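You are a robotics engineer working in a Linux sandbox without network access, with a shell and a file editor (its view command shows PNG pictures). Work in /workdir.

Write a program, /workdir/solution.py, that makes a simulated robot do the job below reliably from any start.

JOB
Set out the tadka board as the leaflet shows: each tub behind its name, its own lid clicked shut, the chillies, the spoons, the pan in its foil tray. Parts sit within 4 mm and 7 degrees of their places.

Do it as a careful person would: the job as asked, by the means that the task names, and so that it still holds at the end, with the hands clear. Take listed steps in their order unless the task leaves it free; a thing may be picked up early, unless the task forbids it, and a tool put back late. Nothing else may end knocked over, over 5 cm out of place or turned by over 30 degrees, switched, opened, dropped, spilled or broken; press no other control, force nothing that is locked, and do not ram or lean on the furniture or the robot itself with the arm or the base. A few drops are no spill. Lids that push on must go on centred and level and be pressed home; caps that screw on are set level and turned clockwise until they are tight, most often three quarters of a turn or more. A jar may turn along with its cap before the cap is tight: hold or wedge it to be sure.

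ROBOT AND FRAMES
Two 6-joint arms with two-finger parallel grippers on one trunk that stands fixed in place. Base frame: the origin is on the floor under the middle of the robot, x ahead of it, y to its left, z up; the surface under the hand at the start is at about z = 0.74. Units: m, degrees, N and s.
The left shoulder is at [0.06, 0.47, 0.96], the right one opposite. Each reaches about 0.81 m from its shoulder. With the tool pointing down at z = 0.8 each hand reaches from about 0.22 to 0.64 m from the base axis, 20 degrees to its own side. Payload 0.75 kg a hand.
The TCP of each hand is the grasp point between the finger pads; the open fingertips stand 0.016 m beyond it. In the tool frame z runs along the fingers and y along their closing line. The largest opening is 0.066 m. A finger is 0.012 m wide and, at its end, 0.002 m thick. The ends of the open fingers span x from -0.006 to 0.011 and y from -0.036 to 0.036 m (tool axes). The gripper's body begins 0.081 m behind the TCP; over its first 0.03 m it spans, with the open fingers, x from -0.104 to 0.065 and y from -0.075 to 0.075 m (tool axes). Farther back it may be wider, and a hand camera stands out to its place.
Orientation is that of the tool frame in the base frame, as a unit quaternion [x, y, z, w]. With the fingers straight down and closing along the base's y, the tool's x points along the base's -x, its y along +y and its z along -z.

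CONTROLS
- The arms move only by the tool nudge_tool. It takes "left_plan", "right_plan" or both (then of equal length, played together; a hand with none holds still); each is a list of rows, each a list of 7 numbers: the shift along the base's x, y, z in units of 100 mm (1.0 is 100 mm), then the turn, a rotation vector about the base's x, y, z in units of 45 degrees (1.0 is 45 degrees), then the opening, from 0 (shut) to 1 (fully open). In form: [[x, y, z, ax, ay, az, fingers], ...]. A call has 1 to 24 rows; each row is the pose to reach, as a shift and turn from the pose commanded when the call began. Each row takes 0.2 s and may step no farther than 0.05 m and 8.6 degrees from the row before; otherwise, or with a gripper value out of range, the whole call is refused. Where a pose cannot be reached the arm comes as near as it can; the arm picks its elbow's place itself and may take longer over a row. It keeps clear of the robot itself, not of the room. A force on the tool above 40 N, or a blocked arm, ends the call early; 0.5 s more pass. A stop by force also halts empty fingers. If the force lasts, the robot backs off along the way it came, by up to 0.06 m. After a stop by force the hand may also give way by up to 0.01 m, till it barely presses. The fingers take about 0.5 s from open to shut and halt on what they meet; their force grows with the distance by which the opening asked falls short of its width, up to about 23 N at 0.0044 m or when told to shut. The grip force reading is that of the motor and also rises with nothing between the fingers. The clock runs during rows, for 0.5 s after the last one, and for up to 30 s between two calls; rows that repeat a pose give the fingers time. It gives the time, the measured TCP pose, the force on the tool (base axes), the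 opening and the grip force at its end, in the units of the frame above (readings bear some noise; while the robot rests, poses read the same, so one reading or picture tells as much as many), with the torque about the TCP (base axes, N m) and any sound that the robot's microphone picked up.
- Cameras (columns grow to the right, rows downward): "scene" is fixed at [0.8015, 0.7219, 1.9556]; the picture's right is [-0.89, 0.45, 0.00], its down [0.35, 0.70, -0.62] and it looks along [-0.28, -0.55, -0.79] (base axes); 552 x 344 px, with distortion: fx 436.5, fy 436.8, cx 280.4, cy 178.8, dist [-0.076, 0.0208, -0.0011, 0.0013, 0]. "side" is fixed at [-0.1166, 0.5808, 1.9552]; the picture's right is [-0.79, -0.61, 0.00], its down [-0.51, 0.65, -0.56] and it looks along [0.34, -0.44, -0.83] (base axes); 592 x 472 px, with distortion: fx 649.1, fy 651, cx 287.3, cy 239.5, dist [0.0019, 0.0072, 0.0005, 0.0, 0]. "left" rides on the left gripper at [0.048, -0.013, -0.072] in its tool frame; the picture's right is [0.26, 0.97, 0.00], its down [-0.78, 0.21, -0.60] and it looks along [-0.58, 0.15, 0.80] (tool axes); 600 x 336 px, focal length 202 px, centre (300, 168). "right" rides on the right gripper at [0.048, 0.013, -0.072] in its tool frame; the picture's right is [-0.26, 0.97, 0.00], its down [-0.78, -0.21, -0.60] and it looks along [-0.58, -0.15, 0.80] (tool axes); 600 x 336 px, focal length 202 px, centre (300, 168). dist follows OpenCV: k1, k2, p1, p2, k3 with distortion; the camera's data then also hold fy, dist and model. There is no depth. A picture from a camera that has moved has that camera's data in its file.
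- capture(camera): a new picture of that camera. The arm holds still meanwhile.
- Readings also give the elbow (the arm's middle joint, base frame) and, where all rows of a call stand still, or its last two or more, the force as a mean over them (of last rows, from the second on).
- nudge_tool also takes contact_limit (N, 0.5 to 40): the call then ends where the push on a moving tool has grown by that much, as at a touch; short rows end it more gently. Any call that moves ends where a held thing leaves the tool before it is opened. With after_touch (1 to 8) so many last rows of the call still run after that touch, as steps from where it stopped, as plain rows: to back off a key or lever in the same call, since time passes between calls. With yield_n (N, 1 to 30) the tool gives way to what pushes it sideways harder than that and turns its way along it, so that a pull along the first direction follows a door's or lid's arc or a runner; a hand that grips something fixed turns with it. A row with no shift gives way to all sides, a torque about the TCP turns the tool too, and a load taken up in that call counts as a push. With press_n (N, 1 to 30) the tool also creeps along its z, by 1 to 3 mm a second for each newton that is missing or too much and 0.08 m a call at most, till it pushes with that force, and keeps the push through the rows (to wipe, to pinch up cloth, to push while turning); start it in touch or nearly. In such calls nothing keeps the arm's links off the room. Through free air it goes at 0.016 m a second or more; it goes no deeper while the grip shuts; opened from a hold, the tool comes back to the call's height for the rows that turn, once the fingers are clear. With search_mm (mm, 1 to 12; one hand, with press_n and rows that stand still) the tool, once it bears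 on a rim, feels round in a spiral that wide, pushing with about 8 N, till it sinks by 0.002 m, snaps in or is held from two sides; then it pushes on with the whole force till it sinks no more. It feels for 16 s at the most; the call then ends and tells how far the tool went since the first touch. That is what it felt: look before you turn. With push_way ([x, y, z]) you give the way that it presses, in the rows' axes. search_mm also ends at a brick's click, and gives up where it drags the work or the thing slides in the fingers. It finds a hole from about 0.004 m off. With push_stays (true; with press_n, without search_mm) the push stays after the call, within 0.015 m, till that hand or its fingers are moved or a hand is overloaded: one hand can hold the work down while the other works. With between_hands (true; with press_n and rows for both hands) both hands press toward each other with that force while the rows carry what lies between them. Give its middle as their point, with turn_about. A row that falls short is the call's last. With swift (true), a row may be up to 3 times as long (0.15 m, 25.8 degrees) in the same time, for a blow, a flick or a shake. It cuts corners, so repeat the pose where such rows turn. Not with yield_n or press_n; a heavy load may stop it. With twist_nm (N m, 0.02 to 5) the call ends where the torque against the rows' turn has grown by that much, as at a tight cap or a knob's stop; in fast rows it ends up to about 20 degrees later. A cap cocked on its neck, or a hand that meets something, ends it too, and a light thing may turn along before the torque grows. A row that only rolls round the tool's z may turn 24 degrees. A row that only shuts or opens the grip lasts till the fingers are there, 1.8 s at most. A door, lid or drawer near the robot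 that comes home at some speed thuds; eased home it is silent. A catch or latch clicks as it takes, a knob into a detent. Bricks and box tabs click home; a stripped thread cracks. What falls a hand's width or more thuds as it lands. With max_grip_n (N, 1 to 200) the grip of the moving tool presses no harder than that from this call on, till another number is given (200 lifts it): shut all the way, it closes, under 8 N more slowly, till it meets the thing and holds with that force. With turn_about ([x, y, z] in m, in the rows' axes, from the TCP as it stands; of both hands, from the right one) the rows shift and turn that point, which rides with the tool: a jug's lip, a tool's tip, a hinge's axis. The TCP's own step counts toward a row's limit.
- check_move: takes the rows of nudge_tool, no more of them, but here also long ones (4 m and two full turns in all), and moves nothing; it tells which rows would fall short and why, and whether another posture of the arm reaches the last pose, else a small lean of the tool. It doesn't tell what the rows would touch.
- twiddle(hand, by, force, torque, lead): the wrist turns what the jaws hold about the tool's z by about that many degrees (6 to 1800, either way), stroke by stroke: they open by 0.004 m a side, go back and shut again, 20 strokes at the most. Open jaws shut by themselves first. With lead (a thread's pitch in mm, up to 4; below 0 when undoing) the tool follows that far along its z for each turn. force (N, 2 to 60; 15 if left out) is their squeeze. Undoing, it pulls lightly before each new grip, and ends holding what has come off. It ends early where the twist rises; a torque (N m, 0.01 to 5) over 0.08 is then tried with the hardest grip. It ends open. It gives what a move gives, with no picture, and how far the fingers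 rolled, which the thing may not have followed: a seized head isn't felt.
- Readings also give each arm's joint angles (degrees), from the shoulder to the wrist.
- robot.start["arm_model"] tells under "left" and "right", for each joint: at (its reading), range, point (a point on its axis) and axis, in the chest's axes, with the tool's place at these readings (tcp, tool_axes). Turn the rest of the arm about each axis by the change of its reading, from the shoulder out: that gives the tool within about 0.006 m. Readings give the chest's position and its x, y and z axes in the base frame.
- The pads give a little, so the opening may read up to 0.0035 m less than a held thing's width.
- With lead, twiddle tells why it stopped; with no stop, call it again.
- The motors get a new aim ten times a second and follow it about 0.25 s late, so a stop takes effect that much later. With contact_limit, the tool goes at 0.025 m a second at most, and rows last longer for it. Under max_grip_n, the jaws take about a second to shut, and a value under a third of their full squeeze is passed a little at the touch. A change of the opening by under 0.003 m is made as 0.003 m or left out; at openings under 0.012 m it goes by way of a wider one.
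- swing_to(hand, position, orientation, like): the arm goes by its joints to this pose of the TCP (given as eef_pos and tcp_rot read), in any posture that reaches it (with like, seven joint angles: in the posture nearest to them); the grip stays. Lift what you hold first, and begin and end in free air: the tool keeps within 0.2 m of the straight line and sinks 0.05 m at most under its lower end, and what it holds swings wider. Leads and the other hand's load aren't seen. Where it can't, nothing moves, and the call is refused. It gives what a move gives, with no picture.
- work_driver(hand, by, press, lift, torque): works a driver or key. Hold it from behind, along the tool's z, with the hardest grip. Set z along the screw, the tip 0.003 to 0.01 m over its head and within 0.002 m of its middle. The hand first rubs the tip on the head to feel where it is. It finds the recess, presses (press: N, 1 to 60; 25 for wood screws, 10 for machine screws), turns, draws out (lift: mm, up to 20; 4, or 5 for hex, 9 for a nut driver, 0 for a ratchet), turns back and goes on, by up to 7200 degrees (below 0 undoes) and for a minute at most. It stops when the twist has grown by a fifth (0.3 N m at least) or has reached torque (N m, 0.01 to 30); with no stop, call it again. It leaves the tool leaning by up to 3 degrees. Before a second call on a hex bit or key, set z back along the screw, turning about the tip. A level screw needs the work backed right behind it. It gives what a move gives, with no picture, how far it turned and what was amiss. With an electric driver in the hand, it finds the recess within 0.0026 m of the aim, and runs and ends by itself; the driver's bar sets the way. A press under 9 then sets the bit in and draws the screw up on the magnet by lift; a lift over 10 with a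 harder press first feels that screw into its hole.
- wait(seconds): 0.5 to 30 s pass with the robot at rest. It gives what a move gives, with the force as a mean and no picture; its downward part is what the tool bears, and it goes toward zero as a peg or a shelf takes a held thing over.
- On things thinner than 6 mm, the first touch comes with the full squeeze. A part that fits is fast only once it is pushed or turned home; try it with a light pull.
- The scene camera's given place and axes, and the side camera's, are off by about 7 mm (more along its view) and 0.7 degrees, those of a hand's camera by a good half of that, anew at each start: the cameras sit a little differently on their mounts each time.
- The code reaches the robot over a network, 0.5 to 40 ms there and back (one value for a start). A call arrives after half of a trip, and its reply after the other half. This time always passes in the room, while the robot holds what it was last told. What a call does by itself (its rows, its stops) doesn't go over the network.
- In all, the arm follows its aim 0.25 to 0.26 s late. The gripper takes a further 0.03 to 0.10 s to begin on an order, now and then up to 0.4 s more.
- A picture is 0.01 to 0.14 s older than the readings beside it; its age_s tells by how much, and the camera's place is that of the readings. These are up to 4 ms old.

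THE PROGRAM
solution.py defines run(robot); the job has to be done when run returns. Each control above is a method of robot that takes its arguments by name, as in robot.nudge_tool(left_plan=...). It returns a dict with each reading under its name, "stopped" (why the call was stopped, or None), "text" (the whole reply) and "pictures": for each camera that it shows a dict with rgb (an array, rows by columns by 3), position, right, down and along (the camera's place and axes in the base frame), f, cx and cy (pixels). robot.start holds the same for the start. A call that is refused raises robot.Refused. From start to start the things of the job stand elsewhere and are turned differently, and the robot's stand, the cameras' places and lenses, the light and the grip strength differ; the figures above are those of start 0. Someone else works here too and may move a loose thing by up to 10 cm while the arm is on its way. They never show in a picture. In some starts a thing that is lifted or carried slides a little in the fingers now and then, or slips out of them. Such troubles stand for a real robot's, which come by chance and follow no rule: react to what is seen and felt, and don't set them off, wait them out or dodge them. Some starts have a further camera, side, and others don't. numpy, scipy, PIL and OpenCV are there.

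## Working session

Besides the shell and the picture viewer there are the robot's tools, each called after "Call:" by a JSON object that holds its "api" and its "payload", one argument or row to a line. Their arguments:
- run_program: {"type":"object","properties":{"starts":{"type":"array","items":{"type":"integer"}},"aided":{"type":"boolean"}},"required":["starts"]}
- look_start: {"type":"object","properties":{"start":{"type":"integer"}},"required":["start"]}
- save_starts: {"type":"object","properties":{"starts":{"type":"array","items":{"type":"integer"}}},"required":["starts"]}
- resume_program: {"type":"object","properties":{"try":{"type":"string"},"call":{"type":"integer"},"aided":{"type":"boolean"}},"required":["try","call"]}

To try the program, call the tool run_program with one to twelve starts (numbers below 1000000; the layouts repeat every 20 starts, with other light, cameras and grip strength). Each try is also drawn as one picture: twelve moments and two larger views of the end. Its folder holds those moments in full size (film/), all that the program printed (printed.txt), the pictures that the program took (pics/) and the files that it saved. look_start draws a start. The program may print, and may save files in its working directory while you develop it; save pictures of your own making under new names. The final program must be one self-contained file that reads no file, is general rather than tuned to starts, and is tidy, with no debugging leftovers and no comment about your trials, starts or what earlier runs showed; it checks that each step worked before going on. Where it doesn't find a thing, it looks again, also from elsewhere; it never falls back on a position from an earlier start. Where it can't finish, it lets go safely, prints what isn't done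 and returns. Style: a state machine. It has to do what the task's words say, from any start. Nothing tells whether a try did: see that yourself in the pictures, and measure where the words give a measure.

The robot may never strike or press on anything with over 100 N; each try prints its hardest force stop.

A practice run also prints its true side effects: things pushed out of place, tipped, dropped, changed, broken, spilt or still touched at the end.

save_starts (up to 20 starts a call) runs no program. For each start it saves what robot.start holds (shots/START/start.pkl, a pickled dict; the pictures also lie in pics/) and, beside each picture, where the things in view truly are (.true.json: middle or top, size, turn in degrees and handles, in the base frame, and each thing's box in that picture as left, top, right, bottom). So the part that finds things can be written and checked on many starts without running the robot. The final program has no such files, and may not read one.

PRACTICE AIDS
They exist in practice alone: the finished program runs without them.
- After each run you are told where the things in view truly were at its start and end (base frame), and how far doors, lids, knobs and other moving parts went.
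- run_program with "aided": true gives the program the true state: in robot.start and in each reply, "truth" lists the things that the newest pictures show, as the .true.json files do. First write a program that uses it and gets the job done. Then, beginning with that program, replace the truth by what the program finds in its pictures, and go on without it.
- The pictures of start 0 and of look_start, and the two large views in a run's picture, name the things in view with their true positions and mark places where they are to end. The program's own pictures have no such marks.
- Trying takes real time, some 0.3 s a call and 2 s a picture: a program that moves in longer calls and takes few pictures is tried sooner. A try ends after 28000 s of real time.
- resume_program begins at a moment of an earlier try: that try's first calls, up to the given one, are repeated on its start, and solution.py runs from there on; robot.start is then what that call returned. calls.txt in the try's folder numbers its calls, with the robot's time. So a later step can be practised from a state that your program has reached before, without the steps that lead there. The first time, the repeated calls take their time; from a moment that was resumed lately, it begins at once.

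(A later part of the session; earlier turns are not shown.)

```bash
cd /workdir; cat src/30_arm.py; cat exp/x2.py; cat dev/trace.py
```

```text
# ----------------------------------------------------------------------------------------------
# The arms: where they truly are, and how to bring their soft joints to a pose.
# ----------------------------------------------------------------------------------------------
def kalman(covariance, jacobian, miss, noise):
    """The correction of a filter's state for one measurement, and the covariance after it."""
    gain = np.linalg.solve(jacobian @ covariance @ jacobian.T + noise, jacobian @ covariance).T
    keep = np.eye(len(covariance)) - gain @ jacobian
    return gain @ miss, keep @ covariance @ keep.T + gain @ noise @ gain.T


def lever(offset):
    """Carries a twist over to a point that lies this offset away."""
    matrix = np.eye(6)
    matrix[3:, :3] = np.cross(np.eye(3), offset).T
    return matrix


def read_tool(hand, reply):
    return pose(reply[hand + "_eef_pos"], Rotation.from_quat(reply[hand + "_tcp_rot"]).as_matrix())


def read_camera(picture):
    axes = np.array([picture["right"], picture["down"], picture["along"]]).T
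    return pose(picture["position"], Rotation.from_matrix(axes).as_matrix())


class Calibration:
    """Learns the errors of joint readings, arm bases and camera mounts, and where the board lies."""
    FIRST = {"left": 0, "right": 18}
    BOARD = slice(36, 39)

    def __init__(self, start):
        self.mounts = {hand: inverse(read_tool(hand, start)) @ read_camera(start["pictures"][hand])
                       for hand in SIDES}
        self.state = np.zeros(39)
        joints = np.array([0.9, 0.7, 0.7, 2.8, 1.0, 1.5]) * DEG
        base = np.r_[[0.3 * DEG] * 3, [1.5 * MM] * 3]
        mount = np.r_[[0.4 * DEG] * 3, 4 * MM, 4 * MM, 7 * MM]
        self.covariance = np.diag(np.r_[joints, base, mount, joints, base, mount, 1, 1, 1] ** 2)
        self.loosen_board(0.0)

    def errors(self, hand):
        """The joint offsets, the base's twist and the mount's twist."""
        return self.state[self.FIRST[hand]:][:18].reshape(3, 6)

    @property
    def board(self):
        x, y, yaw = self.state[self.BOARD]
        return pose([x, y, BOARD_TOP], rot_z(yaw))

    def loosen_board(self, shift, place=None):
        """Keeps what was learnt so far, but allows that the board has moved by about this much."""
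        if place is not None:
            self.state[self.BOARD] = place[0, 3], place[1, 3], yaw_of(place)
        self.covariance[self.BOARD, self.BOARD] += np.diag([shift, shift, shift / 0.15]) ** 2
        self.prior, self.information, self.sightings = self.state.copy(), np.linalg.inv(self.covariance), []

    def base(self, hand):
        return twisted(np.eye(4), self.errors(hand)[1], shoulder(hand))

    def tool(self, hand, q):
        return self.base(hand) @ forward(hand, q + self.errors(hand)[0])[0]

    def joints(self, hand, tool):
        return joints_for(hand, inverse(self.base(hand)) @ tool) - self.errors(hand)[0]

    def mount(self, hand):
        return twisted(self.mounts[hand], self.errors(hand)[2], self.mounts[hand][:3, 3])

    def camera(self, hand, q):
        return self.tool(hand, q) @ self.mount(hand)

    def camera_jacobian(self, hand, q, mount_only=False):
        tool, joints = forward(hand, q + self.errors(hand)[0])
        eye = self.camera(hand, q)[:3, 3]
        jacobian = np.zeros((6, len(self.state)))
        block = jacobian[:, self.FIRST[hand]:][:, :18]
        block[:, 12:] = np.kron(np.eye(2), tool[:3, :3])
        if not mount_only:
            block[:, :6] = lever(eye - tool[:3, 3]) @ joints
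            block[:, 6:12] = lever(eye - shoulder(hand))
            jacobian[:, self.BOARD] = -lever(eye - self.board[:3, 3])[:, [3, 4, 2]]
        return jacobian

    def doubt(self, hand, q):
        """The covariance of the camera's twist against the board."""
        jacobian = self.camera_jacobian(hand, q)
        return jacobian @ self.covariance @ jacobian.T

    def learn(self, view, fit, mount_only=False):
        """Takes in the board, or the hand's own fingers, as fitted in a view."""
        hand, q, carry = view.hand, view.q, lever(view.eye - fit.centre)
        noise = 2 * carry @ fit.covariance @ carry.T + spread(0.08 * DEG, 0.3 * MM)
        if not mount_only:
            miss = twist_between(self.camera(hand, q), self.board @ inverse(fit.place) @ view.camera)
            if miss @ np.linalg.solve(self.doubt(hand, q) + noise, miss) > 60:
                self.loosen_board(norm(miss[3:]) + 0.15 * norm(miss[:3]))
        else:
            turn = np.kron(np.eye(2), self.tool(hand, q)[:3, :3])
            noise = turn @ noise @ turn.T
        self.sightings.append((hand, q, mount_only, inverse(fit.place) @ view.camera, np.linalg.inv(noise)))
        for round_ in range(3):
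            normal, pull = self.information.copy(), self.information @ (self.prior - self.state)
            for hand, q, mount_only, camera, information in self.sightings:
                landmark = self.tool(hand, q) if mount_only else self.board
                miss = twist_between(self.camera(hand, q), landmark @ camera)
                trust = 1 / max(1.0, miss @ information @ miss / 20) if round_ else 1.0
                jacobian = self.camera_jacobian(hand, q, mount_only)
                normal += trust * jacobian.T @ information @ jacobian
                pull += trust * jacobian.T @ information @ miss
            self.covariance = np.linalg.inv(normal)
            self.state = self.state + self.covariance @ pull


class Servo:
    """Tracks the pose that an arm is told to hold, and how far each joint sags and trails behind it."""
    SAG = np.array([0.0, -1.0, -0.5, 0.0, 0.25, 0.0]) * DEG
    PLAY = np.array([0.1, 0.76, 0.47, 0.15, 0.2, 0.11]) * DEG
    STILL = 0.1 * DEG
    STIFFNESS = np.array([43.0, 265.0, 227.0, 10.0, 37.0, 10.0])

    def __init__(self, hand, q):
        self.hand = hand
        self.sag, self.play = self.SAG.copy(), self.PLAY.copy()
        self.aim = forward(hand, q + self.sag)[0]
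        self.covariance = np.diag(np.r_[[0.7 * DEG] * 3, [4 * MM] * 3, 0.5 * self.PLAY, 0.2 * self.PLAY] ** 2)

    def aim_for(self, q, change):
        """What to ask for so that the joints, moving by `change`, come to rest at q."""
        return forward(self.hand, q + self.sag + self.play * np.clip(change / self.STILL, -1, 1))[0]

    def bend(self, q, push):
        """How far the joints give when the tool pushes with this force."""
        return push @ forward(self.hand, q)[1][3:] / self.STIFFNESS

    def loosen(self, sag=0.0, aim=0.0):
        self.covariance += np.diag(np.r_[np.zeros(3), [aim] * 3, sag * self.PLAY, np.zeros(6)] ** 2)

    def lose_track(self, q):
        self.aim = forward(self.hand, q + self.sag)[0]
        self.loosen(aim=6 * MM)

    def learn(self, q, change, travel):
        """Takes in where the joints came to rest in free air after a last move by `change`."""
        self.loosen(sag=0.05 + 0.7 * math.sqrt(travel))
        lag = joints_for(self.hand, self.aim) - q - self.sag
        moved = np.abs(change) > 1.5 * self.STILL
        way = np.where(moved, np.sign(change), np.sign(lag))
        taut = moved | (np.abs(lag) > self.play)
        if np.abs(lag).max() > 4 * DEG:
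            self.lose_track(q)
            return
        if not taut.any():
            return
        per_twist = np.linalg.pinv(forward(self.hand, q)[1], 0.01)
        noise = per_twist @ spread(0.14 * DEG, 0.5 * MM) @ per_twist.T + np.eye(6) * (0.03 * DEG) ** 2
        jacobian = np.c_[-per_twist[:, :3] @ self.aim[:3, :3], -per_twist[:, 3:], np.eye(6), np.diag(way)]
        step, self.covariance = kalman(self.covariance, jacobian[taut], (lag - way * self.play)[taut],
                                       noise[np.ix_(taut, taut)])
        self.aim = pose(self.aim[:3, 3] + step[3:6], self.aim[:3, :3] @ from_rotvec(step[:3]))
        self.sag = self.sag + step[6:12]
        self.play = np.clip(self.play + step[12:], 0.4 * self.PLAY, 2 * self.PLAY)


def heading_of(hand, tool):
    """The tool's heading, counted so that the wrist needn't pass its stop between two headings."""
    x, y, _ = tool[:3, 3] - shoulder(hand)
    outward = math.atan2(y, x)
    return outward + wrap(yaw_of(tool[:3, :3] @ rot_y(math.pi)) - outward)


def between(hand, first, second, share):
    """A pose on the straight way between two, with heading and lean changing evenly."""
    headings = [heading_of(hand, tool) for tool in (first, second)]
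    leans = [pose(tool[:3, 3], rot_z(-heading) @ tool[:3, :3]) for tool, heading in zip((first, second), headings)]
    middle = blend(*leans, share)
    return pose(middle[:3, 3], rot_z(headings[0] + share * (headings[1] - headings[0])) @ middle[:3, :3])


def steps_along(hand, corners, stride):
    """Poses along the corners, at most a stride apart, that set out and arrive gently."""
    lengths = []
    for first, second in zip(corners, corners[1:]):
        turn = abs(heading_of(hand, second) - heading_of(hand, first))
        turn += abs(tilt_of(second) - tilt_of(first))
        twist = twist_between(first, second)
        lengths.append(max(norm(twist[3:]) / stride, max(turn, norm(twist[:3])) / min(6 * DEG, 5 * stride)))
    steps = []
    for first, second, length in zip(corners, corners[1:], lengths):
        count = math.ceil(length + 1) if length > 1 else 1
        pace = np.minimum(1.0, 0.5 * np.minimum(np.arange(count) + 1, count - np.arange(count)))
        steps += [between(hand, first, second, share) for share in np.cumsum(pace) / pace.sum()]
    return steps


class Setback(Exception):
    """A step has not worked."""


class Slip(Setback):
    """The held thing has shifted in the fingers, or left them."""


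class Arm:
    """One arm, moved in true coordinates."""

    def __init__(self, robot, hand, calibration):
        self.robot, self.hand, self.calibration = robot, hand, calibration
        self.sounds = []
        self.read(robot.start)
        self.servo = Servo(hand, self.q)
        self.opening = self.width

    def read(self, reply):
        side = -SIDES[self.hand]
        angles = np.radians(reply[self.hand + "_joint angles"])[[0, 1, 3, 4, 5, 6]] * [side, 1, 1, side, 1, side]
        tool, jacobian = forward(self.hand, angles)
        weights = np.r_[[0.7] * 3, [12.0] * 3]
        jacobian, miss = jacobian * weights[:, None], twist_between(tool, read_tool(self.hand, reply)) * weights
        self.q = angles + np.linalg.solve(jacobian.T @ jacobian + np.eye(6), jacobian.T @ miss)
        self.width, self.grip = reply[self.hand + "_gripper_width"], reply[self.hand + "_grip_force"]
        self.reply = reply
        if reply.get("heard"):
            self.sounds.append(str(reply["heard"]))

    def clicked(self):
        return any("snap" in sound or "click" in sound for sound in self.sounds)

    @property
    def tool(self):
        return self.calibration.tool(self.hand, self.q)

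    def joints(self, tools):
        return self.calibration.joints(self.hand, np.asarray(tools))

    def can_follow(self, tools):
        joints = self.joints(tools)
        return slack(joints).min() > 0 and np.abs(np.diff(joints, axis=0)).max(initial=0) < 40 * DEG

    def aims_along(self, tools, push=NO_PUSH):
        joints = np.vstack([self.q, self.joints(tools)])
        changes = np.diff(joints, axis=0)
        for k in range(1, len(changes)):
            changes[k] += 0.7 * np.clip(changes[k - 1], -self.servo.STILL, self.servo.STILL)
        return [self.servo.aim_for(q + self.servo.bend(q, push), change)
                for q, change in zip(joints[1:], changes)], changes[-1]

    def rows(self, aims):
        share = min(1.0, self.opening / FULL_OPENING)
        twists = [twist_between(self.servo.aim, aim) for aim in aims]
        return [np.r_[twist[3:] / 0.1, twist[:3] / (45 * DEG), share].tolist() for twist in twists]

    def send(self, aims, **options):
        """Plays the aims in as many calls as they need."""
        spaced = [self.servo.aim]
        for aim in aims:
            last, twist = spaced[-1], twist_between(spaced[-1], aim)
            count = 1 + int(max(norm(twist[:3]) / (8.4 * DEG), norm(twist[3:]) / 0.048))
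            spaced += [blend(last, aim, (k + 1) / count) for k in range(count)]
        del spaced[0]
        while spaced:
            count = min(24, len(spaced))
            while norm(to_rotvec(spaced[count - 1][:3, :3] @ self.servo.aim[:3, :3].T)) > 140 * DEG:
                count -= 1
            batch, spaced = spaced[:count], spaced[count:]
            self.read(self.robot.nudge_tool(**{self.hand + "_plan": self.rows(batch)}, **options))
            self.servo.aim = batch[-1]
            self.check_reply()

    def check_reply(self):
        why = self.reply["stopped"] or "out of reach" * ("out of reach" in self.reply["text"])
        if why:
            self.servo.lose_track(self.q)
            raise (Slip if "left the tool" in why else Setback)(why)

    def move(self, *corners, stride=0.03, free=True, push=NO_PUSH):
        """Goes along straight lines through the corners. Unless `free`, the tool may touch things."""
        before, tools = self.q, steps_along(self.hand, [self.tool, *corners], stride)
        aims, change = self.aims_along(tools, push)
        self.send(aims)
        if free:
            if len(tools) <= 2:
                change = (self.q - before) * ((self.q - before) * change > 0)
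            self.servo.learn(self.q, change, np.abs(self.q - before).max())

    def settle(self, target, sideways=0.7 * MM, height=1.2 * MM, tries=4):
        """Corrects the tool till it rests at the target, and tells whether it does."""
        for left in range(tries, -1, -1):
            miss = twist_between(self.tool, target)
            if norm(miss[3:5]) < sideways and abs(miss[5]) < height and norm(miss[:3]) < 1 * DEG:
                return True
            if left:
                self.move(target)
        return False

    def push_down(self, contact, force):
        """Presses straight down with about this force where the tool, at the pose `contact`, is borne."""
        q = self.joints(contact)
        bend = self.servo.bend(q, -force * UP)
        aim = self.servo.aim_for(q + bend, bend)
        self.send([blend(self.servo.aim, aim, 0.5), aim])

    def relax(self):
        """Asks for the pose that the tool has, so that it stops pushing on what it touches."""
        self.send([self.servo.aim_for(self.q, np.zeros(6))])

    def limber_up(self):
        """Comes away by small steps from a joint's stop or from the stretched pose."""
        tool, steps = self.tool, np.vstack([np.eye(6), -np.eye(6)[:5]]) * np.repeat([2 * DEG, 6 * MM], 3)
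        for _ in range(8):
            if slack(self.joints(tool)) < LEAST_SLACK:
                tool = max((twisted(tool, step, tool[:3, 3]) for step in steps), key=lambda to: slack(self.joints(to)))
        if slack(self.q) < LEAST_SLACK:
            self.send([self.servo.aim_for(self.joints(tool), np.zeros(6))])

    def set_opening(self, opening, rows=1, **options):
        self.opening = opening
        self.send([self.servo.aim] * rows, **options)

    def nip(self):
        """Closes on a thin wall by small steps till it is just held. The jaws stop up to a millimetre
        off what is asked, and nearly shut they would squeeze with their whole force."""
        opening = 4 * MM
        for attempt in range(24):
            with contextlib.suppress(Slip):
                self.set_opening((12 - attempt % 5) * MM, max_grip_n=200)
                self.set_opening(opening, rows=2)
            if self.grip > max(1.5, 3.0 - 0.15 * attempt) + np.clip(3.5 * (self.width / MM - 2.7), 0, 1):
                return
            if self.grip < 2:
                opening = max(2.5 * MM, opening - 0.4 * MM)

    def picture(self):
        return self.robot.capture(camera=self.hand)["pictures"][self.hand]

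    def view(self, picture, q):
        """A picture that was taken at these joint angles, with the fingers left out."""
        view = View(picture, self.calibration.camera(self.hand, q), self.hand, q)
        cover_fingers(view, self.calibration.tool(self.hand, q), self.width)
        return view

    def calibrate_mount(self, pictures):
        view, fit = fit_fingers(pictures, self.calibration.mounts[self.hand])
        view.hand, view.q = self.hand, self.q
        if fit.share > 0.6:
            self.calibration.learn(view, fit, mount_only=True)


def move_together(arms, paths):
    """Takes both tools along their paths in step."""
    aims = [arm.aims_along(path)[0] for arm, path in zip(arms, paths)]
    for first in range(0, len(aims[0]), 24):
        batches = [some[first:first + 24] for some in aims]
        reply = arms[0].robot.nudge_tool(**{arm.hand + "_plan": arm.rows(batch) for arm, batch in zip(arms, batches)})
        for arm, batch in zip(arms, batches):
            arm.read(reply)
            arm.servo.aim = batch[-1]
        if reply["stopped"]:
            for arm in arms:
                arm.servo.lose_track(arm.q)
            return
def _tr(s):
    for n,k,r in s.robot.log[::-1]:
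        T={t['name']:t for t in r.get('truth') or []}
        if 'foil drip tray' in T:
            t=T['foil drip tray']; return round(t['centre'][2]*1000-765),t['tilt'],round(t['yaw'])
def _st(s): return '%d/%d'%_tr(s)[:2]
def _stroke(s,arm,tool,clear,lift,outward):
    def at():
        d=(arm.tool[:3,3]-tool[:3,3])/MM; return '(%.1f %.1f)'%(d@outward+53,d[2]+5)
    if _tr(s)[0]<3: return
    out=['z0 %.1f'%(lift/MM+3.5),at(),_st(s)]
    arm.move(raised(tool, lift), stride=0.005, free=False, push=COAX_FORCE * outward); out+=[at(),_st(s)]
    arm.move(raised(tool, lift + 4 * MM), stride=0.002, free=False, push=COAX_FORCE * outward); out+=[at(),_st(s)]
    arm.move(raised(clear, lift + 4 * MM), stride=0.006, free=False); out+=[_st(s),_tr(s)[2]]
    _log('  stroke %d'%(math.atan2(outward[1],outward[0])/DEG+90),arm.hand[0],*out)
Job.stroke=_stroke
_N=[0]; _C=[0]; _ck=Job.check
def _check(s):
    part=s.part; s.tries[part]=0; s.tries[part,State.PLAN]=0
    r=_ck(s); _log('  STATE',len(s.robot.log),_tr(s),r.name)
    if any(max(q.get('left_grip_force',0),q.get('right_grip_force',0))>20 for n,k,q in s.robot.log[3:]): return State.END
    if _tr(s)[0]>2 and _C[0]<3 and part.place is not None and part.miss(s.scene.board.place)[0]<8*MM:
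        _C[0]+=1; return State.COAX
    _log('  RESULT',_N[0],_C[0]); _C[0]=0; _N[0]+=1; part.done=False
    return State.CHOOSE if _N[0]<5 else State.END
Job.check=_check
Job.open_parts=lambda s: [s.scene.foil] if s.tries[State.RECOVER]<5 and s.scene.foil.place is not None else []
Job.inspect=lambda s: State.END
Job.bring_board=lambda s: (s.tries.update({State.BRING_BOARD:9}),State.CHOOSE)[1]
def run(robot,_r=run):
    globals()['print']=lambda *a,**k: None
    _r(robot)

# ---- development only: tracing -------------------------------------------------------------
import pickle, time, traceback, copy
_F=open('log.txt','w'); _SNAP=[]; _REC=[]; _J=[None]; _FITS=[]
np.set_printoptions(precision=1,suppress=True,linewidth=200)
import builtins
def _log(*a): builtins.print(*a,file=_F,flush=True)
import io,zlib
class _P(pickle.Pickler):
    def persistent_id(s,o):
        if isinstance(o,Rec): return '@robot'
        if isinstance(o,type) and o.__module__==__name__: return o.__name__
        if isinstance(o,dict) and 'pictures' in o: return ('@reply',{k:v for k,v in o.items() if k!='pictures'})
def _dumps(o): b=io.BytesIO(); _P(b).dump(o); return zlib.compress(b.getvalue(),1)
def _loads(b,robot):
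    u=pickle.Unpickler(io.BytesIO(zlib.decompress(b))) if 0 else type('U',(pickle.Unpickler,),{'persistent_load':lambda s,p: robot if p=='@robot' else p[1] if isinstance(p,tuple) else globals()[p]})(io.BytesIO(zlib.decompress(b)))
    return u.load()
def _fmt(tw): return f"r{(tw[:3]/DEG).round(1)} s{(tw[3:]/MM).round(1)}"
def _wrap(cls,name,after):
    f=getattr(cls,name)
    def g(s,*a,**k):
        before=after(s,None,None,*a,**k); r=f(s,*a,**k)
        try: after(s,before if before is not None else True,r,*a,**k)
        except Exception as e: _log('  trace',name,repr(e)[:60])
        return r
    setattr(cls,name,g)
_fo=fit_outline
def fit_outline(*a,**k):
    r=_fo(*a,**k); _FITS.append(r); del _FITS[:-30]; return r
def _state(name):
    f=getattr(Job,name)
    def g(s):
        R=s.robot; c=time.process_time()
        if name in('choose','plan'):
            _SNAP.append((len(R.log)-1,len(_REC),name,_dumps(s.__dict__)))
        if name!='choose': _log(f"{name.upper()} {s.part.name if s.part else ''} #{len(R.log)-1} t{max(a.reply['time'] for a in s.arms):.0f}")
        try: r=f(s)
        except Exception as e: _log('  !!',type(e).__name__,str(e)[:80]); raise
        if name=='plan' and r is State.APPROACH:
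            t=s.transfer; tl=s.part.place@t.grasp; m=twist_between(s.part.goal,t.target)
            _log(f"  {t.arm.hand} head {heading_of(t.arm.hand,tl)/DEG:.0f}->{heading_of(t.arm.hand,s.scene.board.place@t.target@t.grasp)/DEG:.0f} lean {180-tilt_of(tl)/DEG:.0f}{'' if tl[2,0]<=0 else 'neg'} off {norm(m[3:])/MM:.0f}mm {norm(m[:3])/DEG:.0f}d cpu {time.process_time()-c:.1f}")
        if name in('survey','find'): _log('  missing',[t.name for t in (*s.scene.parts,s.scene.holder,*s.scene.mats) if t.place is None],f'cpu {time.process_time()-c:.0f}')
        if name in('survey','bring_board') and s.scene.board.place is not None: b=s.scene.board.place; _log(f"  board {b[0,3]:.3f} {b[1,3]:.3f} {yaw_of(b)/DEG:.1f} cpu {time.process_time()-c:.0f}")
        if name=='grasp': _log(f"  w {s.transfer.arm.width/MM:.1f} g {s.transfer.arm.reply[s.transfer.arm.hand+'_grip_force']}")
        return r
    setattr(Job,name,g)
for _n in State:
    if _n is not State.END: _state(_n.name.lower())
def _pic(s,b,r):
    if b is not None: j=_J[0]; _REC.append(dict(hand=s.hand,q=s.q.copy(),width=s.width,call=len(j.robot.log)-1,part=j.part.name if j.part else None,held=None if j.held is None else j.held.copy(),taken=j.taken))
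_wrap(Arm,'picture',_pic)
def _look(s,b,r,arm):
    if b is not None: _REC[-1].update(camera=r.camera.copy(),tool=arm.tool,board=s.scene.board.place,places={t.name:t.place for t in (*s.scene.parts,s.scene.holder)})
_wrap(Job,'look',_look)
def _refit(s,b,r,thing,views):
    if b is None: _FITS.clear(); return thing.place
    d=twist_between(b,thing.place); m=twist_between(thing.goal,inverse(s.board.place)@thing.place)
    _log(f"  refit {thing.name} p{len(_REC)} {'ok' if r else 'FAIL'}",' '.join(f'{f.share:.2f}/{f.seen}' for f in _FITS),'change',_fmt(d),*(['miss',_fmt(m)] if s.on_board(thing.place) else []),f'legible {thing.legible}' if isinstance(thing,Tub) else '')
_wrap(Scene,'refit',_refit)
def _held(s,b,r,*a,**k):
    if b is None: _FITS.clear()
    if b is not None and s.part.seen_in_hand: f=max((f for f in _FITS if norm(f.centre-apply(s.transfer.arm.tool,FINGERTIP))<.03),key=lambda f:f.merit); d=twist_between(s.taken@pose(inverse(s.taken)[:3,:3]@(FINGERTIP-s.taken[:3,3])),s.held@pose(inverse(s.taken)[:3,:3]@(FINGERTIP-s.taken[:3,3]))); _log(f"  held p{len(_REC)} {f.share:.2f}/{f.seen}",_fmt(d),f"w {s.transfer.arm.width/MM:.1f} board {_FITS[0].share:.2f}/{_FITS[0].seen}",f'legible {s.part.legible}' if isinstance(s.part,Tub) else '')
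_wrap(Job,'see_held',_held)
def _lower(s,b,r,nudge):
    if b is not None: _log(f"  lower {nudge/MM} -> {r/MM:.1f}",_fmt(twist_between(s.way_in()[0][-1],s.transfer.arm.tool)),s.transfer.arm.reply[s.transfer.arm.hand+'_contact_force'])
_wrap(Job,'lower',_lower)
def _push(s,b,r,contact,force):
    if b is not None: _log(f"  push {force}",_fmt(twist_between(contact,s.tool)),s.reply[s.hand+'_contact_force'],s.reply.get('heard') or '')
_wrap(Arm,'push_down',_push)
def _read(s,b,r,reply):
    if b is not None and (reply.get("stopped") or reply.get("heard") not in(None,"snap")): _log("  EVENT",s.hand,(reply.get("stopped") or "").replace("; the commanded pose is now the measured one","")[-60:],reply.get('heard'))
_wrap(Arm,'read',_read)
def _loosen(s,b,r,shift,place=None):
    if b is not None and shift>1.1*MM: _log(f'  loosen {shift/MM:.1f}')
_wrap(Calibration,'loosen_board',_loosen)
def _lose(s,b,r):
    if b is None and s.place is not None: _log('  LOST',s.name)
_wrap(Thing,'lose',_lose)
def _note(s,b,r,thing,views,area):
    if b is not None and _J[0].part is not None: _log('  search',thing.name,None if thing.place is None else (thing.place[:3,3]/MM).round(),'' if thing.place is None else f'tilt {tilt_of(thing.place)/DEG:.0f}')
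_wrap(Scene,'search',_note)
def _REFRESH(s):
    new=Scene(s.calibration)
    for a,b in zip(s.scene.parts+[s.scene.board],new.parts+[new.board]):
        for k in ('goal','seats','tools','liking','body','load','points','middle','reach','clouds','rests'):
            if k in b.__dict__: setattr(a,k,getattr(b,k))
_init=Job.__init__; _run=run
def _newinit(s,robot):
    _J[0]=s
    if not globals().get('RESUME'): _init(s,robot)
    else:
        import base64; s.__dict__.update(_loads(base64.b64decode(RESUME),robot)); _REFRESH(s)
        Job.survey=lambda s: State.CHOOSE
        for a in s.arms: a.grip=0.
Job.__init__=_newinit
def run(robot):
    R=Rec(robot); t0=time.time()
    try: _run(R)
    except Exception: _log(traceback.format_exc()); print(traceback.format_exc()[-600:])
    finally:
        _log(f'real {time.time()-t0:.0f}s'); R.dump(); pickle.dump(_REC,open('rec.pkl','wb')); pickle.dump(_SNAP,open('snap.pkl','wb'))
def _nip(s,b,r):
    if b is None: return len(s.robot.log)
    _log('  nip',' '.join(f"{q[s.hand+'_gripper_width']/MM:.1f}/{q[s.hand+'_grip_force']:.1f}" for n,a,q in s.robot.log[b:][1::2]))
_wrap(Arm,'nip',_nip)
```

```bash
cd /workdir/dev; cat fo20.py; cat lg.sh; ./lg.sh 042 | head -40; cat resume.py
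```

```text
from util import *
import sys
run=os.path.basename(glob.glob(f'../runs/{sys.argv[1]}*')[0]); R,L,F=rec(run); B=None
a0,a1=int(sys.argv[2]),int(sys.argv[3])
for k,(n,a,r) in enumerate(L):
    B=truth_of(r,'board') or B; t=truth_of(r,'foil')
    if a0<=k<=a1 and n=='nudge_tool':
        h='left' if 'left_plan' in a else 'right'
        e=[x for x in R if x['call']<=k and x['hand']==h and 'tool' in x][-1]
        rd=[x[2] for x in L[:e['call']+1] if h+'_eef_pos' in x[2]][-1]
        corr=e['tool']@inverse(read_tool(h,rd)); T=inverse(e['board'])@corr@read_tool(h,r)
        tip=apply(T,FINGERTIP)/MM-[-73,-60,-13]
        c=None if not t else (apply(inverse(e['board']),t['centre'])/MM-[-73,-60,0])
        near=unit(tip*(1,1,0)); tg=np.cross(UP,near)
        if tip[2]<float((sys.argv+[30])[4]) and norm(tip[:2])<float((sys.argv+[0,80,80])[5]): print(k,'%.1f %.0f %.1f'%(norm(tip[:2]),math.atan2(tip[1],tip[0])/DEG,tip[2]),'T%.0f'%(math.asin(abs(T[:3,1]@near)/(T[:3,1]@near)*-T[2,1])/DEG),round(r[h+'_gripper_width']*1000,1),r[h+'_grip_force'],'| %.1f %.1f %.0f'%(c@near,c@tg,c[2]),'t%d'%t['tilt'],'y%d'%((t['yaw']-yaw_of(e['board'])/DEG)%60),(r['stopped'] or '')[:1])
#!/bin/bash
grep -v "^PLAN\|^APPROACH\|^CARRY\|^SET_DOWN\|^CHECK" /workdir/runs/$1*/log.txt | cut -c1-160
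  left head -15->-60 lean 10 off 0mm 45d cpu 1.0
  refit foil tray p3 ok 0.85/292 change r[-0. -0.  0.] s[-1.3  0.3  0.6] 
GRASP foil tray #6 t360
  EVENT left stopped in row 2 (left hand): the held thing left the tool None
  nip 4.2/0.2 4.5/0.0 3.0/0.8 3.9/0.1 3.0/0.4 2.7/2.7
  w 2.7 g 3.3
  lower [0. 0.] -> 1.7 r[-0.2 -0.2  0.4] s[2.3 0.3 0.7] [3.4, 0.2, 4.0]
  refit foil tray p8 ok 0.71/297 0.60/253 0.68/305 0.62/265 0.55/290 0.50/250 0.47/276 0.55/256 0.49/292 0.52/265 0.47/298 0.62/290 0.52/300 0.71/299 0.51/301 0
  STATE 39 (8, 8, -136) COAX
COAX foil tray #38 t401
  stroke 255 l z0 7.8 (44.1 8.1) 8/8 (51.2 11.1) 8/8 (51.8 14.9) 8/8 8/8 -136
  stroke -76 l z0 8.4 (44.8 9.1) 8/8 (51.5 10.6) 8/8 (52.1 14.4) 8/8 8/8 -136
  stroke 227 l z0 8.2 (44.9 8.9) 8/8 (51.4 11.8) 8/8 (51.9 14.7) 8/8 8/8 -137
  loosen 1.5
  refit foil tray p11 ok 0.77/296 0.64/239 0.67/301 0.63/254 0.55/270 0.49/232 0.55/262 0.47/237 0.53/277 0.59/274 0.51/282 0.63/290 0.50/300 0.71/299 0.50/302 
  STATE 64 (8, 8, -137) COAX
COAX foil tray #63 t444
  stroke 242 l z0 7.8 (43.4 8.2) 8/8 (51.4 11.9) 8/7 (51.7 13.4) 8/8 8/8 -137
  stroke -89 l z0 7.8 (43.1 8.9) 8/8 (51.8 11.1) 8/8 (52.0 14.2) 8/8 8/8 -137
  stroke 214 l z0 8.9 (44.9 9.9) 8/8 (51.4 11.8) 7/7 (51.4 14.9) 7/7 7/7 -137
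  loosen 1.5
  refit foil tray p14 ok 0.79/287 0.60/240 0.67/290 0.71/258 0.58/267 0.48/235 0.53/266 0.55/236 0.57/280 0.54/268 0.55/287 0.62/286 0.55/304 0.70/286 0.53/302 
  STATE 89 (7, 7, -137) COAX
COAX foil tray #88 t486
  stroke 257 l z0 7.6 (44.4 8.0) 7/7 (51.4 10.6) 7/7 (51.8 14.6) 7/7 7/7 -138
  stroke -74 l z0 7.6 (45.9 8.4) 7/7 (52.1 10.6) 7/7 (52.3 13.3) 7/7 7/7 -138
  stroke 229 l z0 8.1 (45.5 8.8) 7/7 (51.4 11.2) 7/7 (52.0 14.3) 7/6 7/7 -139
  loosen 1.5
  refit foil tray p17 ok 0.80/282 0.60/238 0.70/281 0.76/256 0.55/277 0.48/234 0.51/270 0.57/235 0.53/274 0.59/262 0.50/283 0.61/277 0.50/297 0.74/289 0.49/299 
  STATE 114 (7, 7, -139) COAX
  RESULT 0 3
  right head 62->61 lean 23 off 0mm 0d cpu 2.6
  refit foil tray p20 ok 0.83/257 0.56/229 0.64/260 0.56/244 0.48/285 0.54/249 0.40/264 0.46/245 0.41/258 0.46/228 0.47/258 0.62/239 0.47/258 0.67/244 0.49/278 
GRASP foil tray #120 t546
  nip 4.8/0.1 4.2/2.1 3.9/1.6 3.6/1.5 3.3/2.2 3.0/1.5 2.1/0.1 2.4/0.0 3.3/0.0 1.8/0.0 3.3/0.1 2.7/0.0 2.4/0.0 2.1/0.1 1.8/0.1 1.5/0.0 3.3/0.0 2.4/0.0 1.8/0.1 3.
  !! Setback the fingers missed it
RECOVER foil tray #170 t600
  right head 62->61 lean 23 off 0mm 0d cpu 2.6
  refit foil tray p23 ok 0.68/234 0.74/236 0.42/231 0.47/266 0.39/287 0.50/258 0.40/275 0.47/240 0.39/257 0.56/236 0.50/269 0.45/239 0.49/268 0.40/246 0.50/294 
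  left head 46->-44 lean 15neg off 0mm 90d cpu 0.7
"""resume.py RUN 'part' [nth]: writes exp/res.py with the job's state before that part is planned"""
import sys,base64
from util import *
run=os.path.basename(glob.glob(f'/workdir/runs/{sys.argv[1]}*')[0]); S=pickle.load(open(f'/workdir/runs/{run}/snap.pkl','rb'))
ks=[k for k,s in enumerate(S) if s[2]=='plan' and snap(run,k).part.name==sys.argv[2]] if not sys.argv[2].isdigit() else [k for k,s in enumerate(S) if s[0]==int(sys.argv[2])]
k=ks[int(sys.argv[3]) if len(sys.argv)>3 else 0]
open('/workdir/exp/res.py','w').write(f'RESUME={base64.b64encode(S[k][3])!r}\n'); print(run,'call',S[k][0],len(S[k][3]))
```

```bash
cd /workdir; cat src/24_gripper.py | sed -n 1,50p; cat src/50_plan.py
```

```text
# ----------------------------------------------------------------------------------------------
# The gripper, in the tool's frame. A finger's points are given for the shut finger on the +y side.
# ----------------------------------------------------------------------------------------------
FULL_OPENING = 0.066
FINGERTIP = np.array([0.0042, 0.0, 0.0155])
CAMERA = np.array([0.048, 0.0, -0.072])
FINGER_EDGES = np.array([[14.7, 14.4, -14], [8.9, 0.1, 16.3], [-0.4, -0.65, 14.3], [-18.05, 4.2, -35]]) * MM
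KNUCKLE = [[17.8, 4, -30], [17.8, 22, -30]]
FINGER_PIECES = [np.array(piece) * MM for piece in (
    [[8.9, -0.8, 16.3], [8.9, 0.7, 16.3], [-0.4, -0.7, 14.3], [-0.4, 0.7, 14.3], *KNUCKLE,
     *itertools.product((-25.7, 21.2), (6.2, 24), (-55,))],
    [[19.2 + 9.3 * math.cos(a), y, -49.8 + 9.3 * math.sin(a)]
     for a in np.arange(12) * math.pi / 6 for y in (4.7, 25)] + KNUCKLE,
    list(itertools.product((-20, 21.2), (6.2, 24.3), (-53, -77))))]


def on_fingers(points, width):
    """The points as they lie on either finger at this opening."""
    return [(points + [0, width / 2, 0]) * [1, side, 1] for side in (1, -1)]


def lattice(xs, ys, zs):
    """All points with these coordinates, given in mm."""
    return np.array(list(itertools.product(xs, ys, zs))) * MM


def gripper_points(width):
    """Points all over the gripper, and the room that each needs round it."""
    sections = []
    for depth in (0, 4, 9, 15, 22, 30, 39, 50, 62, 75):
        xs = np.linspace(-0.4 - 0.36 * depth, 8.9 + (0.19 if depth < 50 else 0.28) * depth, 3 + depth // 20)
        sections.append(lattice(xs, (0.1 * depth - 0.7, min(25, 0.8 + 0.46 * depth)), [16.3 - depth]))
        sections[-1][:, 2] -= (8.9 * MM - sections[-1][:, 0]) * 0.21 * (depth == 0)
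    points = np.vstack([*on_fingers(np.vstack(sections), width),
                        lattice((-20, 0, 20), np.linspace(-75, 75, 9), (-73, -98)),
                        lattice((35, 50, 65), (-28, -9, 9, 28), (-68, -92)),
                        lattice((-110, -83, -55), np.linspace(-45, 45, 5), (-92, -140)),
                        lattice((-35, 0, 35), (-35, 0, 35), (-130, -170, -210))])
    return points, 1 * MM + 0.05 * (FINGERTIP[2] - points[:, 2])


def pinch(point, heading, lean, depth=0.0):
    """The tool's pose with the point between its fingers, this deep behind their tips."""
    rotation = tool_rotation(heading, lean)
    return pose(point - rotation @ (FINGERTIP - depth * UP), rotation)


def finger_outline(width):


# ----------------------------------------------------------------------------------------------
# Planning: which hand takes a thing by which grasp, and along which way it goes.
# ----------------------------------------------------------------------------------------------
STANDOFF = 0.05


def room_at(tools, points, needs, solids):
    """For each tool pose, the least spare room between these points of the tool and the solids."""
    world = points @ np.swapaxes(tools[:, :3, :3], 1, 2) + tools[:, None, :3, 3]
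    low, high = world.min((0, 1)), world.max((0, 1))
    near = [solid for solid in solids
            if norm(np.clip(solid.place[:3, 3], low, high) - solid.place[:3, 3]) < norm(solid.size) + 0.03]
    return (clearance(world, near) - needs).min(1)


def freedom(arm, tools):
    """From 0 (not at all) to 1, how freely the arm reaches these poses and those just above and behind."""
    stages = np.array([tools, backed(tools, STANDOFF), raised(tools, 0.06)])
    least = slack(arm.joints(stages)).min(0)
    return np.minimum(1, least / (25 * DEG)) * (least > LEAST_SLACK) * (tools[..., 2, 2] < -0.35)


def ease(arm, tools, gape, supports, obstacles, wanted=True):
    """From 0 (impossible) to 1, how easily the arm takes or leaves something at each of these poses."""
    scores = freedom(arm, tools) * wanted
    able = np.flatnonzero(scores)
    if len(able):
        tools, gripper = tools[able], gripper_points(gape)
        room = np.min([room_at(stage, *gripper, obstacles) for stage in (tools, backed(tools, 0.02), raised(tools, 0.03))]
                      + [room_at(backed(tools, STANDOFF), *gripper_points(FULL_OPENING), obstacles)], 0)
        clear = (room > 0) & (room_at(tools, *gripper, supports) > 0)
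        scores[able] *= clear * np.minimum(1, 0.3 + room / (10 * MM))
    return scores


def route(arm, start, target, solids, width, load=()):
    """The corners of the lowest clear way to the target, or None. load: points that the tool carries."""
    points, needs = gripper_points(width)
    sags = [2 * MM + 0.1 * norm(point - FINGERTIP) for point in load]
    points, needs = np.vstack([points, *load]), np.r_[needs, sags]
    for height in min(start[2, 3], target[2, 3]) + np.arange(0, 0.25, 0.01):
        first, last = (raised(tool, max(0.0, height - tool[2, 3])) for tool in (start, target))
        middle = between(arm.hand, first, last, 0.5)
        outward = unit((middle[:3, 3] - shoulder(arm.hand)) * (1, 1, 0))
        for detour in [[]] + [[shifted(middle, outward * step)] for step in (0.05, -0.05, 0.1, -0.1, 0.16, -0.16)]:
            corners = [start, first, *detour, last, target]
            if arm.can_follow(steps_along(arm.hand, corners, 0.03)):
                level = np.array([first, *steps_along(arm.hand, corners[1:-1], 0.02)])
                if room_at(level, points, needs, solids).min() > 7 * MM:
                    return [corner for before, corner in zip(corners, corners[1:])
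                            if norm(twist_between(before, corner)) > 2 * MM] or [target]
                break
    return None


def viewpoint(point, heading, lean, distance):
    """The tool's pose from which the camera sees the point just below the fingertips."""
    rotation = tool_rotation(heading, lean)
    return pose(point - rotation @ (CAMERA + distance * rot_y(-22 * DEG) @ UP), rotation)


@dataclass
class Transfer:
    """One hand's way with a part, between two places that are given in the board's frame."""
    arm: Arm
    grasp: np.ndarray
    origin: np.ndarray
    target: np.ndarray


class Planner:
    """Finds the easiest way for a part to its goal, by way of another place if one grasp won't do."""
    GOOD = 0.25

    def __init__(self, scene, arms, part):
        self.scene, self.arms, self.part = scene, arms, part
        self.supports, self.obstacles = scene.supports(), scene.obstacles(part, part.base)

    def eases(self, place, wanted=(True, True)):
        return np.array([ease(arm, place @ self.part.tools, self.part.gape, self.supports, self.obstacles, want)
                         for arm, want in zip(self.arms, wanted)])

    def final_eases(self, goal, wanted=(True, True)):
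        """A tight part is best held so that the fingers close across the arm's plane, where the arm is soft."""
        tools = goal @ self.part.tools
        stiff = [(unit((tools[:, :3, 3] - shoulder(arm.hand)) * (1, 1, 0)) * tools[:, :3, 1]).sum(1) for arm in self.arms]
        return self.eases(raised(goal, max(0.0, self.part.drop)), wanted) * (1 - 0.7 * self.part.tight * np.square(stiff))

    def joined(self, first, second):
        return np.minimum(first, second) ** 0.7 * np.maximum(first, second) ** 0.3 * self.part.liking

    def turns_of(self, place, count):
        return [spun(place, k * 2 * math.pi / count, apply(place, self.part.middle)) for k in range(count)]

    def goals(self):
        goal = self.scene.board.place @ self.part.goal
        return self.turns_of(goal, 8) if self.part.any_yaw else [goal]

    def stations(self):
        """Places where the part could be set down to take it anew."""
        part = self.part
        if isinstance(part, RoundPart):
            return self.turns_of(part.place, 12)[1:] + (self.turns_of(self.goals()[0], 12) if not part.any_yaw else [])
        rest = min(part.rests, key=lambda rest: norm(rest.attitude[2, :3] - part.place[2, :3]))
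        if rest.hidden > 0:
            return []
        places = [pose(apply(mat.place, (x, y, 9 * MM))) @ rest.attitude for mat in self.scene.mats
                  if mat.place is not None for x in np.arange(-2, 3) * 0.045 for y in np.arange(-2, 3) * 0.03]
        return [place for spot in places if clearance(apply(spot, part.middle), self.obstacles) > 0.03
                for place in self.turns_of(spot, 12) if self.has_room(place)]

    def has_room(self, place):
        points = apply(place, self.part.load)
        under = points * (1, 1, 0) + UP * (MAT_TOP - 1 * MM)
        return clearance(points, self.obstacles).min() > 12 * MM and clearance(under, self.supports[2:]).max() < 0

    def options(self):
        """Pairs of a target and how well each arm's grasps serve on the way by it."""
        here = self.eases(self.part.place)
        liked = here * self.part.liking
        wanted = liked > 0.5 * liked.max() if self.part.any_yaw else here > 0
        options = [(goal, self.joined(here, self.final_eases(goal, wanted))) for goal in self.goals()]
        if max(scores.max() for _, scores in options) < self.GOOD:
            ends = np.max([self.final_eases(goal) for goal in self.goals()], 0)
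            for station in self.stations():
                there = self.eases(station, (here > 0) | (ends > 0))
                options.append((station, 0.5 * np.minimum(self.joined(here, there), self.joined(there, ends).max())))
        return options

    def plan(self):
        options, part = self.options(), self.part
        scores = np.array([scores for _, scores in options])
        for flat in np.argsort(-scores, axis=None)[:30]:
            option, hand, grasp = np.unravel_index(flat, scores.shape)
            arm, tool, target = self.arms[hand], part.tools[grasp], options[option][0]
            if scores.flat[flat] > 0 and route(arm, part.place @ tool, target @ tool, self.supports + self.obstacles,
                                               part.girth, apply(inverse(tool), part.load)):
                to_board = inverse(self.scene.board.place)
                return Transfer(arm, tool, to_board @ part.place, to_board @ target)
        return None
```

```bash
cd /workdir; cat > exp/x7.py <<'EOF'
def _T(s,name):
    for n,k,r in s.robot.log[::-1]:
        for t in r.get('truth') or []:
            if name in t['name']: return t
def _ft(s,near):
    t,b=_T(s,'foil'),_T(s,'board')
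    c=rot_z(-yaw_of(s.scene.board.place))@(np.array(t['centre'])-b['centre'])/MM-[*FOIL_SEAT_MM,0]
    return '%.0f,%.0f %d/%d'%(c@near,c@np.cross(UP,near),round(t['centre'][2]*1000-765),t['tilt'])
FOIL_SEAT_MM=np.array(FOIL_SEAT)/MM
TRIALS=[(5,6,10,.8,.004),(5,6,10,.8,.03),(4,8,8,1.2,.03),(7,8,8,1.2,.004),(7,8,8,1.2,.03),(3,6,10,1.2,.03),(5,10,10,1.5,.03),(5,4,10,1.5,.004)]
def _set_down(s):
    arm,part=s.transfer.arm,s.part
    near=unit(apply(inverse(s.held),FINGERTIP)*(1,1,0))
    for depth,pitch,d0,pull,stride in TRIALS:
        s.see_held()
        target=s.scene.board.place@s.transfer.target
        nb=s.transfer.target[:3,:3]@near; nw=target[:3,:3]@near
        def tool(tilt,shift,height): return target@part.dipped(near,tilt,shift,height)@inverse(s.held)
        def at():
            e=apply(inverse(target)@arm.tool@s.held,0.06*near)/MM
            return '[%.1f %.1f %.1f | %s]'%(e@near-60,e@np.cross(UP,near),e[2],_ft(s,nb))
        def go(to,**k):
            with contextlib.suppress(Slip): arm.move(to,**k)
        out=[]
        go(tool(pitch,-d0,30),stride=.012); arm.settle(tool(pitch,-d0,26)); out+=[at()]
        h=13.8-depth
        go(tool(pitch,-d0,h),stride=.007,free=False)
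        over=arm.tool[2,3]-tool(pitch,-d0,h)[2,3]; out+=[at()]
        go(tool(pitch,.5,h),stride=stride,free=False,push=pull*nw); out+=[at()]
        go(tool(3,.5,h),stride=.007,free=False,push=pull*nw); out+=[at()]
        go(tool(2,.5,2),stride=.007,free=False,push=.3*nw); out+=[at()]
        _log('  TRIAL',depth,pitch,d0,pull,stride,'g%.1f'%arm.grip); _log('   ',*out)
        go(tool(4,0,24),stride=.007,free=False)
        if not s.holds(): break
    return State.END
Job.set_down=_set_down
Job.open_parts=lambda s: [s.scene.foil] if s.tries[State.RECOVER]<2 and s.scene.foil.place is not None else []
Job.inspect=lambda s: State.END
Job.bring_board=lambda s: (s.tries.update({State.BRING_BOARD:9}),State.CHOOSE)[1]
def run(robot,_r=run):
    globals()['print']=lambda *a,**k: None
    _r(robot)
EOF
cp exp/res_015.py exp/res.py; python3 dev/build.py dev/trace.py exp/res.py exp/x7.py; grep -n FOIL_SEAT src/25_board.py; sed -i 's/cut -c1-160/cut -c1-200/' dev/lg.sh
```

```text
16:FOIL_SEAT = (-0.0714, -0.0602)
```

Call:
{"api": "resume_program", "payload": {
  "try": "015_start41",
  "call": 215,
  "aided": true
}}

```text
start 41: the program ran to its end; ended at 459 s after 100 calls; force stops 0; side effects: td drip is still touched; picture: runs/043_start41/film.png
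truly, at the start (base frame, m): tadka board middle [0.483, 0.03, 0.771], turned -87.0 degrees; ghee tub middle [0.607, -0.195, 0.773], turned -90.0 degrees; hing tub middle [0.527, -0.195, 0.773], turned -90.0 degrees; cumin tub middle [0.607, -0.355, 0.773], turned -90.0 degrees; mustard tub middle [0.527, -0.275, 0.773], turned -90.0 degrees; garlic tub middle [0.539, -0.364, 0.773], turned 158.0 degrees; turmeric tub middle [0.596, -0.288, 0.773], turned 118.0 degrees; large ghee spoon middle [0.609, 0.313, 0.818], turned -92.0 degrees; medium cumin spoon middle [0.61, 0.417, 0.811], turned -92.0 degrees; small hing spoon middle [0.606, 0.366, 0.806], turned -92.0 degrees; foil drip tray middle [0.505, 0.426, 0.762], turned -92.0 degrees; black tadka pan middle [0.377, 0.386, 0.77], turned -84.0 degrees; whole chilli middle [0.433, 0.294, 0.755], turned -101.0 degrees; whole chilli middle [0.485, 0.291, 0.755], turned -92.0 degrees; whole chilli middle [0.538, 0.289, 0.755], turned -83.0 degrees; yellow lid middle [0.367, -0.275, 0.755], turned 90.0 degrees
truly, at the end (base frame, m): tadka board middle [0.408, 0.003, 0.771], turned -90.0 degrees; ghee tub middle [0.607, -0.195, 0.773], turned -90.0 degrees; hing tub middle [0.527, -0.195, 0.773], turned -90.0 degrees; cumin tub middle [0.421, -0.034, 0.776], turned -94.0 degrees; mustard tub middle [0.527, -0.275, 0.773], turned -90.0 degrees; garlic tub middle [0.539, -0.364, 0.773], turned 157.0 degrees; turmeric tub middle [0.613, -0.263, 0.773], turned 119.0 degrees; large ghee spoon middle [0.609, 0.313, 0.818], turned -92.0 degrees; medium cumin spoon middle [0.61, 0.417, 0.811], turned -92.0 degrees; small hing spoon middle [0.605, 0.366, 0.806], turned -92.0 degrees; foil drip tray middle [0.343,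 0.073, 0.804], turned -138.0 degrees; black tadka pan middle [0.377, 0.386, 0.77], turned -84.0 degrees; whole chilli middle [0.46, 0.035, 0.774], turned 0.0 degrees; whole chilli middle [0.485, 0.291, 0.755], turned -92.0 degrees; whole chilli middle [0.538, 0.289, 0.755], turned -83.0 degrees; yellow lid middle [0.367, -0.275, 0.755], turned 90.0 degrees
```

```bash
cd /workdir/dev; ./lg.sh 043
```

```text
  left head -15->-60 lean 10 off 0mm 45d cpu 1.0
  refit foil tray p3 ok 0.85/291 change r[-0. -0.  0.] s[-1.2  0.2  0.6] 
GRASP foil tray #6 t360
  nip 4.2/0.3 4.5/0.0 3.0/0.2 2.7/2.0 2.7/0.3 2.7/2.9
  w 2.7 g 2.8
  EVENT left stopped in row 1 (left hand): the held thing left the tool None
  TRIAL 5 6 10 0.8 0.004 g5.0
    [-10.4 -1.1 25.7 | -7,1 30/4] [-10.4 -0.4 8.5 | -7,1 13/4] [-1.4 1.3 9.1 | 2,2 16/6] [-1.5 2.2 9.1 | 1,1 15/6] [-1.7 -0.5 -0.0 | 0,-0 10/8]
  EVENT left stopped in row 1 (left hand): the held thing left the tool None
  EVENT left stopped in row 2 (left hand): the held thing left the tool None
  TRIAL 5 6 10 0.8 0.03 g3.1
    [-9.6 0.0 26.0 | -5,0 34/7] [-10.0 -3.4 6.5 | -6,-3 14/7] [-0.8 -4.7 6.2 | 3,-4 15/10] [-0.6 -4.1 6.1 | 3,-5 15/10] [-1.8 -2.9 4.3 | 2,-3 12/10]
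  TRIAL 4 8 8 1.2 0.03 g3.4
    [-7.8 0.9 26.0 | -4,1 36/10] [-8.8 -2.3 8.7 | -4,-2 18/11] [0.6 -2.0 8.9 | 5,-3 21/13] [1.0 -0.9 9.1 | 4,-4 17/11] [-2.2 1.0 3.1 | 0,-0 9/9]
  EVENT left stopped in row 1 (left hand): the held thing left the tool None
  EVENT left stopped in row 4 (left hand): the held thing left the tool None
  TRIAL 7 8 8 1.2 0.004 g3.6
    [-7.7 0.2 25.8 | -4,-1 36/10] [-8.3 0.4 5.8 | -4,-1 16/10] [-0.5 0.0 7.7 | 4,-2 19/11] [-0.3 -0.7 5.9 | 2,-3 13/6] [-2.4 0.2 0.1 | -0,-1 7/7]
  EVENT left stopped in row 1 (left hand): the held thing left the tool None
  TRIAL 7 8 8 1.2 0.03 g3.6
    [-7.8 -0.2 25.5 | -4,-1 37/9] [-8.2 1.0 7.7 | -3,-0 19/9] [-0.7 -1.0 6.2 | 4,-2 19/10] [-0.8 -0.9 6.2 | 4,-2 18/10] [-2.1 -0.9 0.7 | 0,-2 8/7]
  EVENT left stopped in row 2 (left hand): the held thing left the tool None
  TRIAL 3 6 10 1.2 0.03 g3.1
    [-9.2 0.8 25.6 | -6,-1 35/8] [-9.9 -1.6 8.4 | -6,-3 18/9] [3.5 -1.7 9.4 | 7,-5 21/8] [6.4 -0.7 10.5 | 9,-2 18/4] [7.5 -0.5 4.8 | 10,-0 16/1]
  TRIAL 5 10 10 1.5 0.03 g3.6
    [-10.3 0.4 25.7 | -4,-1 43/8] [-10.7 -0.1 8.3 | -4,-2 26/8] [13.8 -2.5 7.5 | 20,-3 24/7] [13.1 -2.0 8.5 | 15,-3 19/1] [9.7 -1.9 2.9 | 12,-2 15/1]
  TRIAL 5 4 10 1.5 0.004 g3.4
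    [-10.2 -0.7 25.5 | -7,-2 39/3] [-9.3 -0.5 8.1 | -7,-2 22/3] [13.0 -1.1 8.7 | 16,-2 21/2] [12.9 -1.3 8.6 | 15,-2 20/1] [6.5 0.2 3.1 | 8,-1 15/1]
real 117s
```

```bash
cd /workdir; python3 - <<'EOF'
import re
s=open('exp/x7.py').read()
a=s.index('TRIALS='); b=s.index('Job.set_down=')
s=s[:a]+'''TRIALS=[(6,7,7,.6,-10),(6,7,7,.3,-6),(6,7,7,.6,-10),(8,8,7,.6,-10),(5,7,7,.4,-10),(6,7,7,.6,-14),(6,7,7,1.,-10),(6,7,7,.3,-10)]
def _set_down(s):
    arm,part=s.transfer.arm,s.part
    near=unit(apply(inverse(s.held),FINGERTIP)*(1,1,0))
    for k,(depth,pitch,d0,pull,end) in enumerate(TRIALS):
        s.see_held()
        target=s.scene.board.place@s.transfer.target
        nb=s.transfer.target[:3,:3]@near; nw=target[:3,:3]@near
        grip=apply(inverse(s.held),FINGERTIP)
        def tool(tilt,shift,height): return target@twisted(np.eye(4),np.r_[np.cross(UP,near)*tilt*DEG,(near*shift+UP*height)*MM],grip)@inverse(s.held)
        def at():
            e=(apply(inverse(target)@arm.tool,FINGERTIP)-grip)/MM
            return '[%.1f %.1f %.1f | %s]'%(e@near,e@np.cross(UP,near),e[2],_ft(s,nb))
        def go(to,**k):
            for _ in range(3):
                with contextlib.suppress(Slip): arm.move(to,**k); break
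        out=[]
        if k:
            off=s.scene.board.place[:3,:3]@np.array([-.016,-.016,0])
            go(shifted(tool(0,0,30),off),stride=.012); go(shifted(tool(0,0,13.3),off),stride=.007,free=False); out+=[at()]
            go(shifted(tool(3,0,30),off),stride=.012)
        go(tool(pitch,-d0,30),stride=.012); arm.settle(tool(pitch,-d0,24)); out+=[at()]
        h=13.8-depth
        go(tool(pitch,-d0,h),stride=.007,free=False); out+=[at()]
        go(tool(pitch,0,h),stride=.004,free=False,push=pull*nw); out+=[at()]
        go(tool(0,0,h),stride=.01,free=False,push=pull*nw); out+=[at()]
        go(tool(end,0,h),stride=.01,free=False,push=pull*nw); out+=[at()]
        go(tool(-3,0,1),stride=.007,free=False,push=.3*pull*nw); out+=[at()]
        _log('  TRIAL',depth,pitch,d0,pull,end,'g%.1f'%arm.grip); _log('   ',*out)
        go(tool(0,0,26),stride=.007,free=False)
        if not s.holds(): break
    return State.END
'''+s[b:]
open('exp/x7.py','w').write(s)
EOF
python3 dev/build.py dev/trace.py exp/res.py exp/x7.py; sed -i 's/cut -c1-200/cut -c1-230/; s/\^CHECK"/^CHECK\\|left the tool"/' dev/lg.sh; cat dev/lg.sh
```

```text
#!/bin/bash
grep -v "^PLAN\|^APPROACH\|^CARRY\|^SET_DOWN\|^CHECK\|left the tool" /workdir/runs/$1*/log.txt | cut -c1-230
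```

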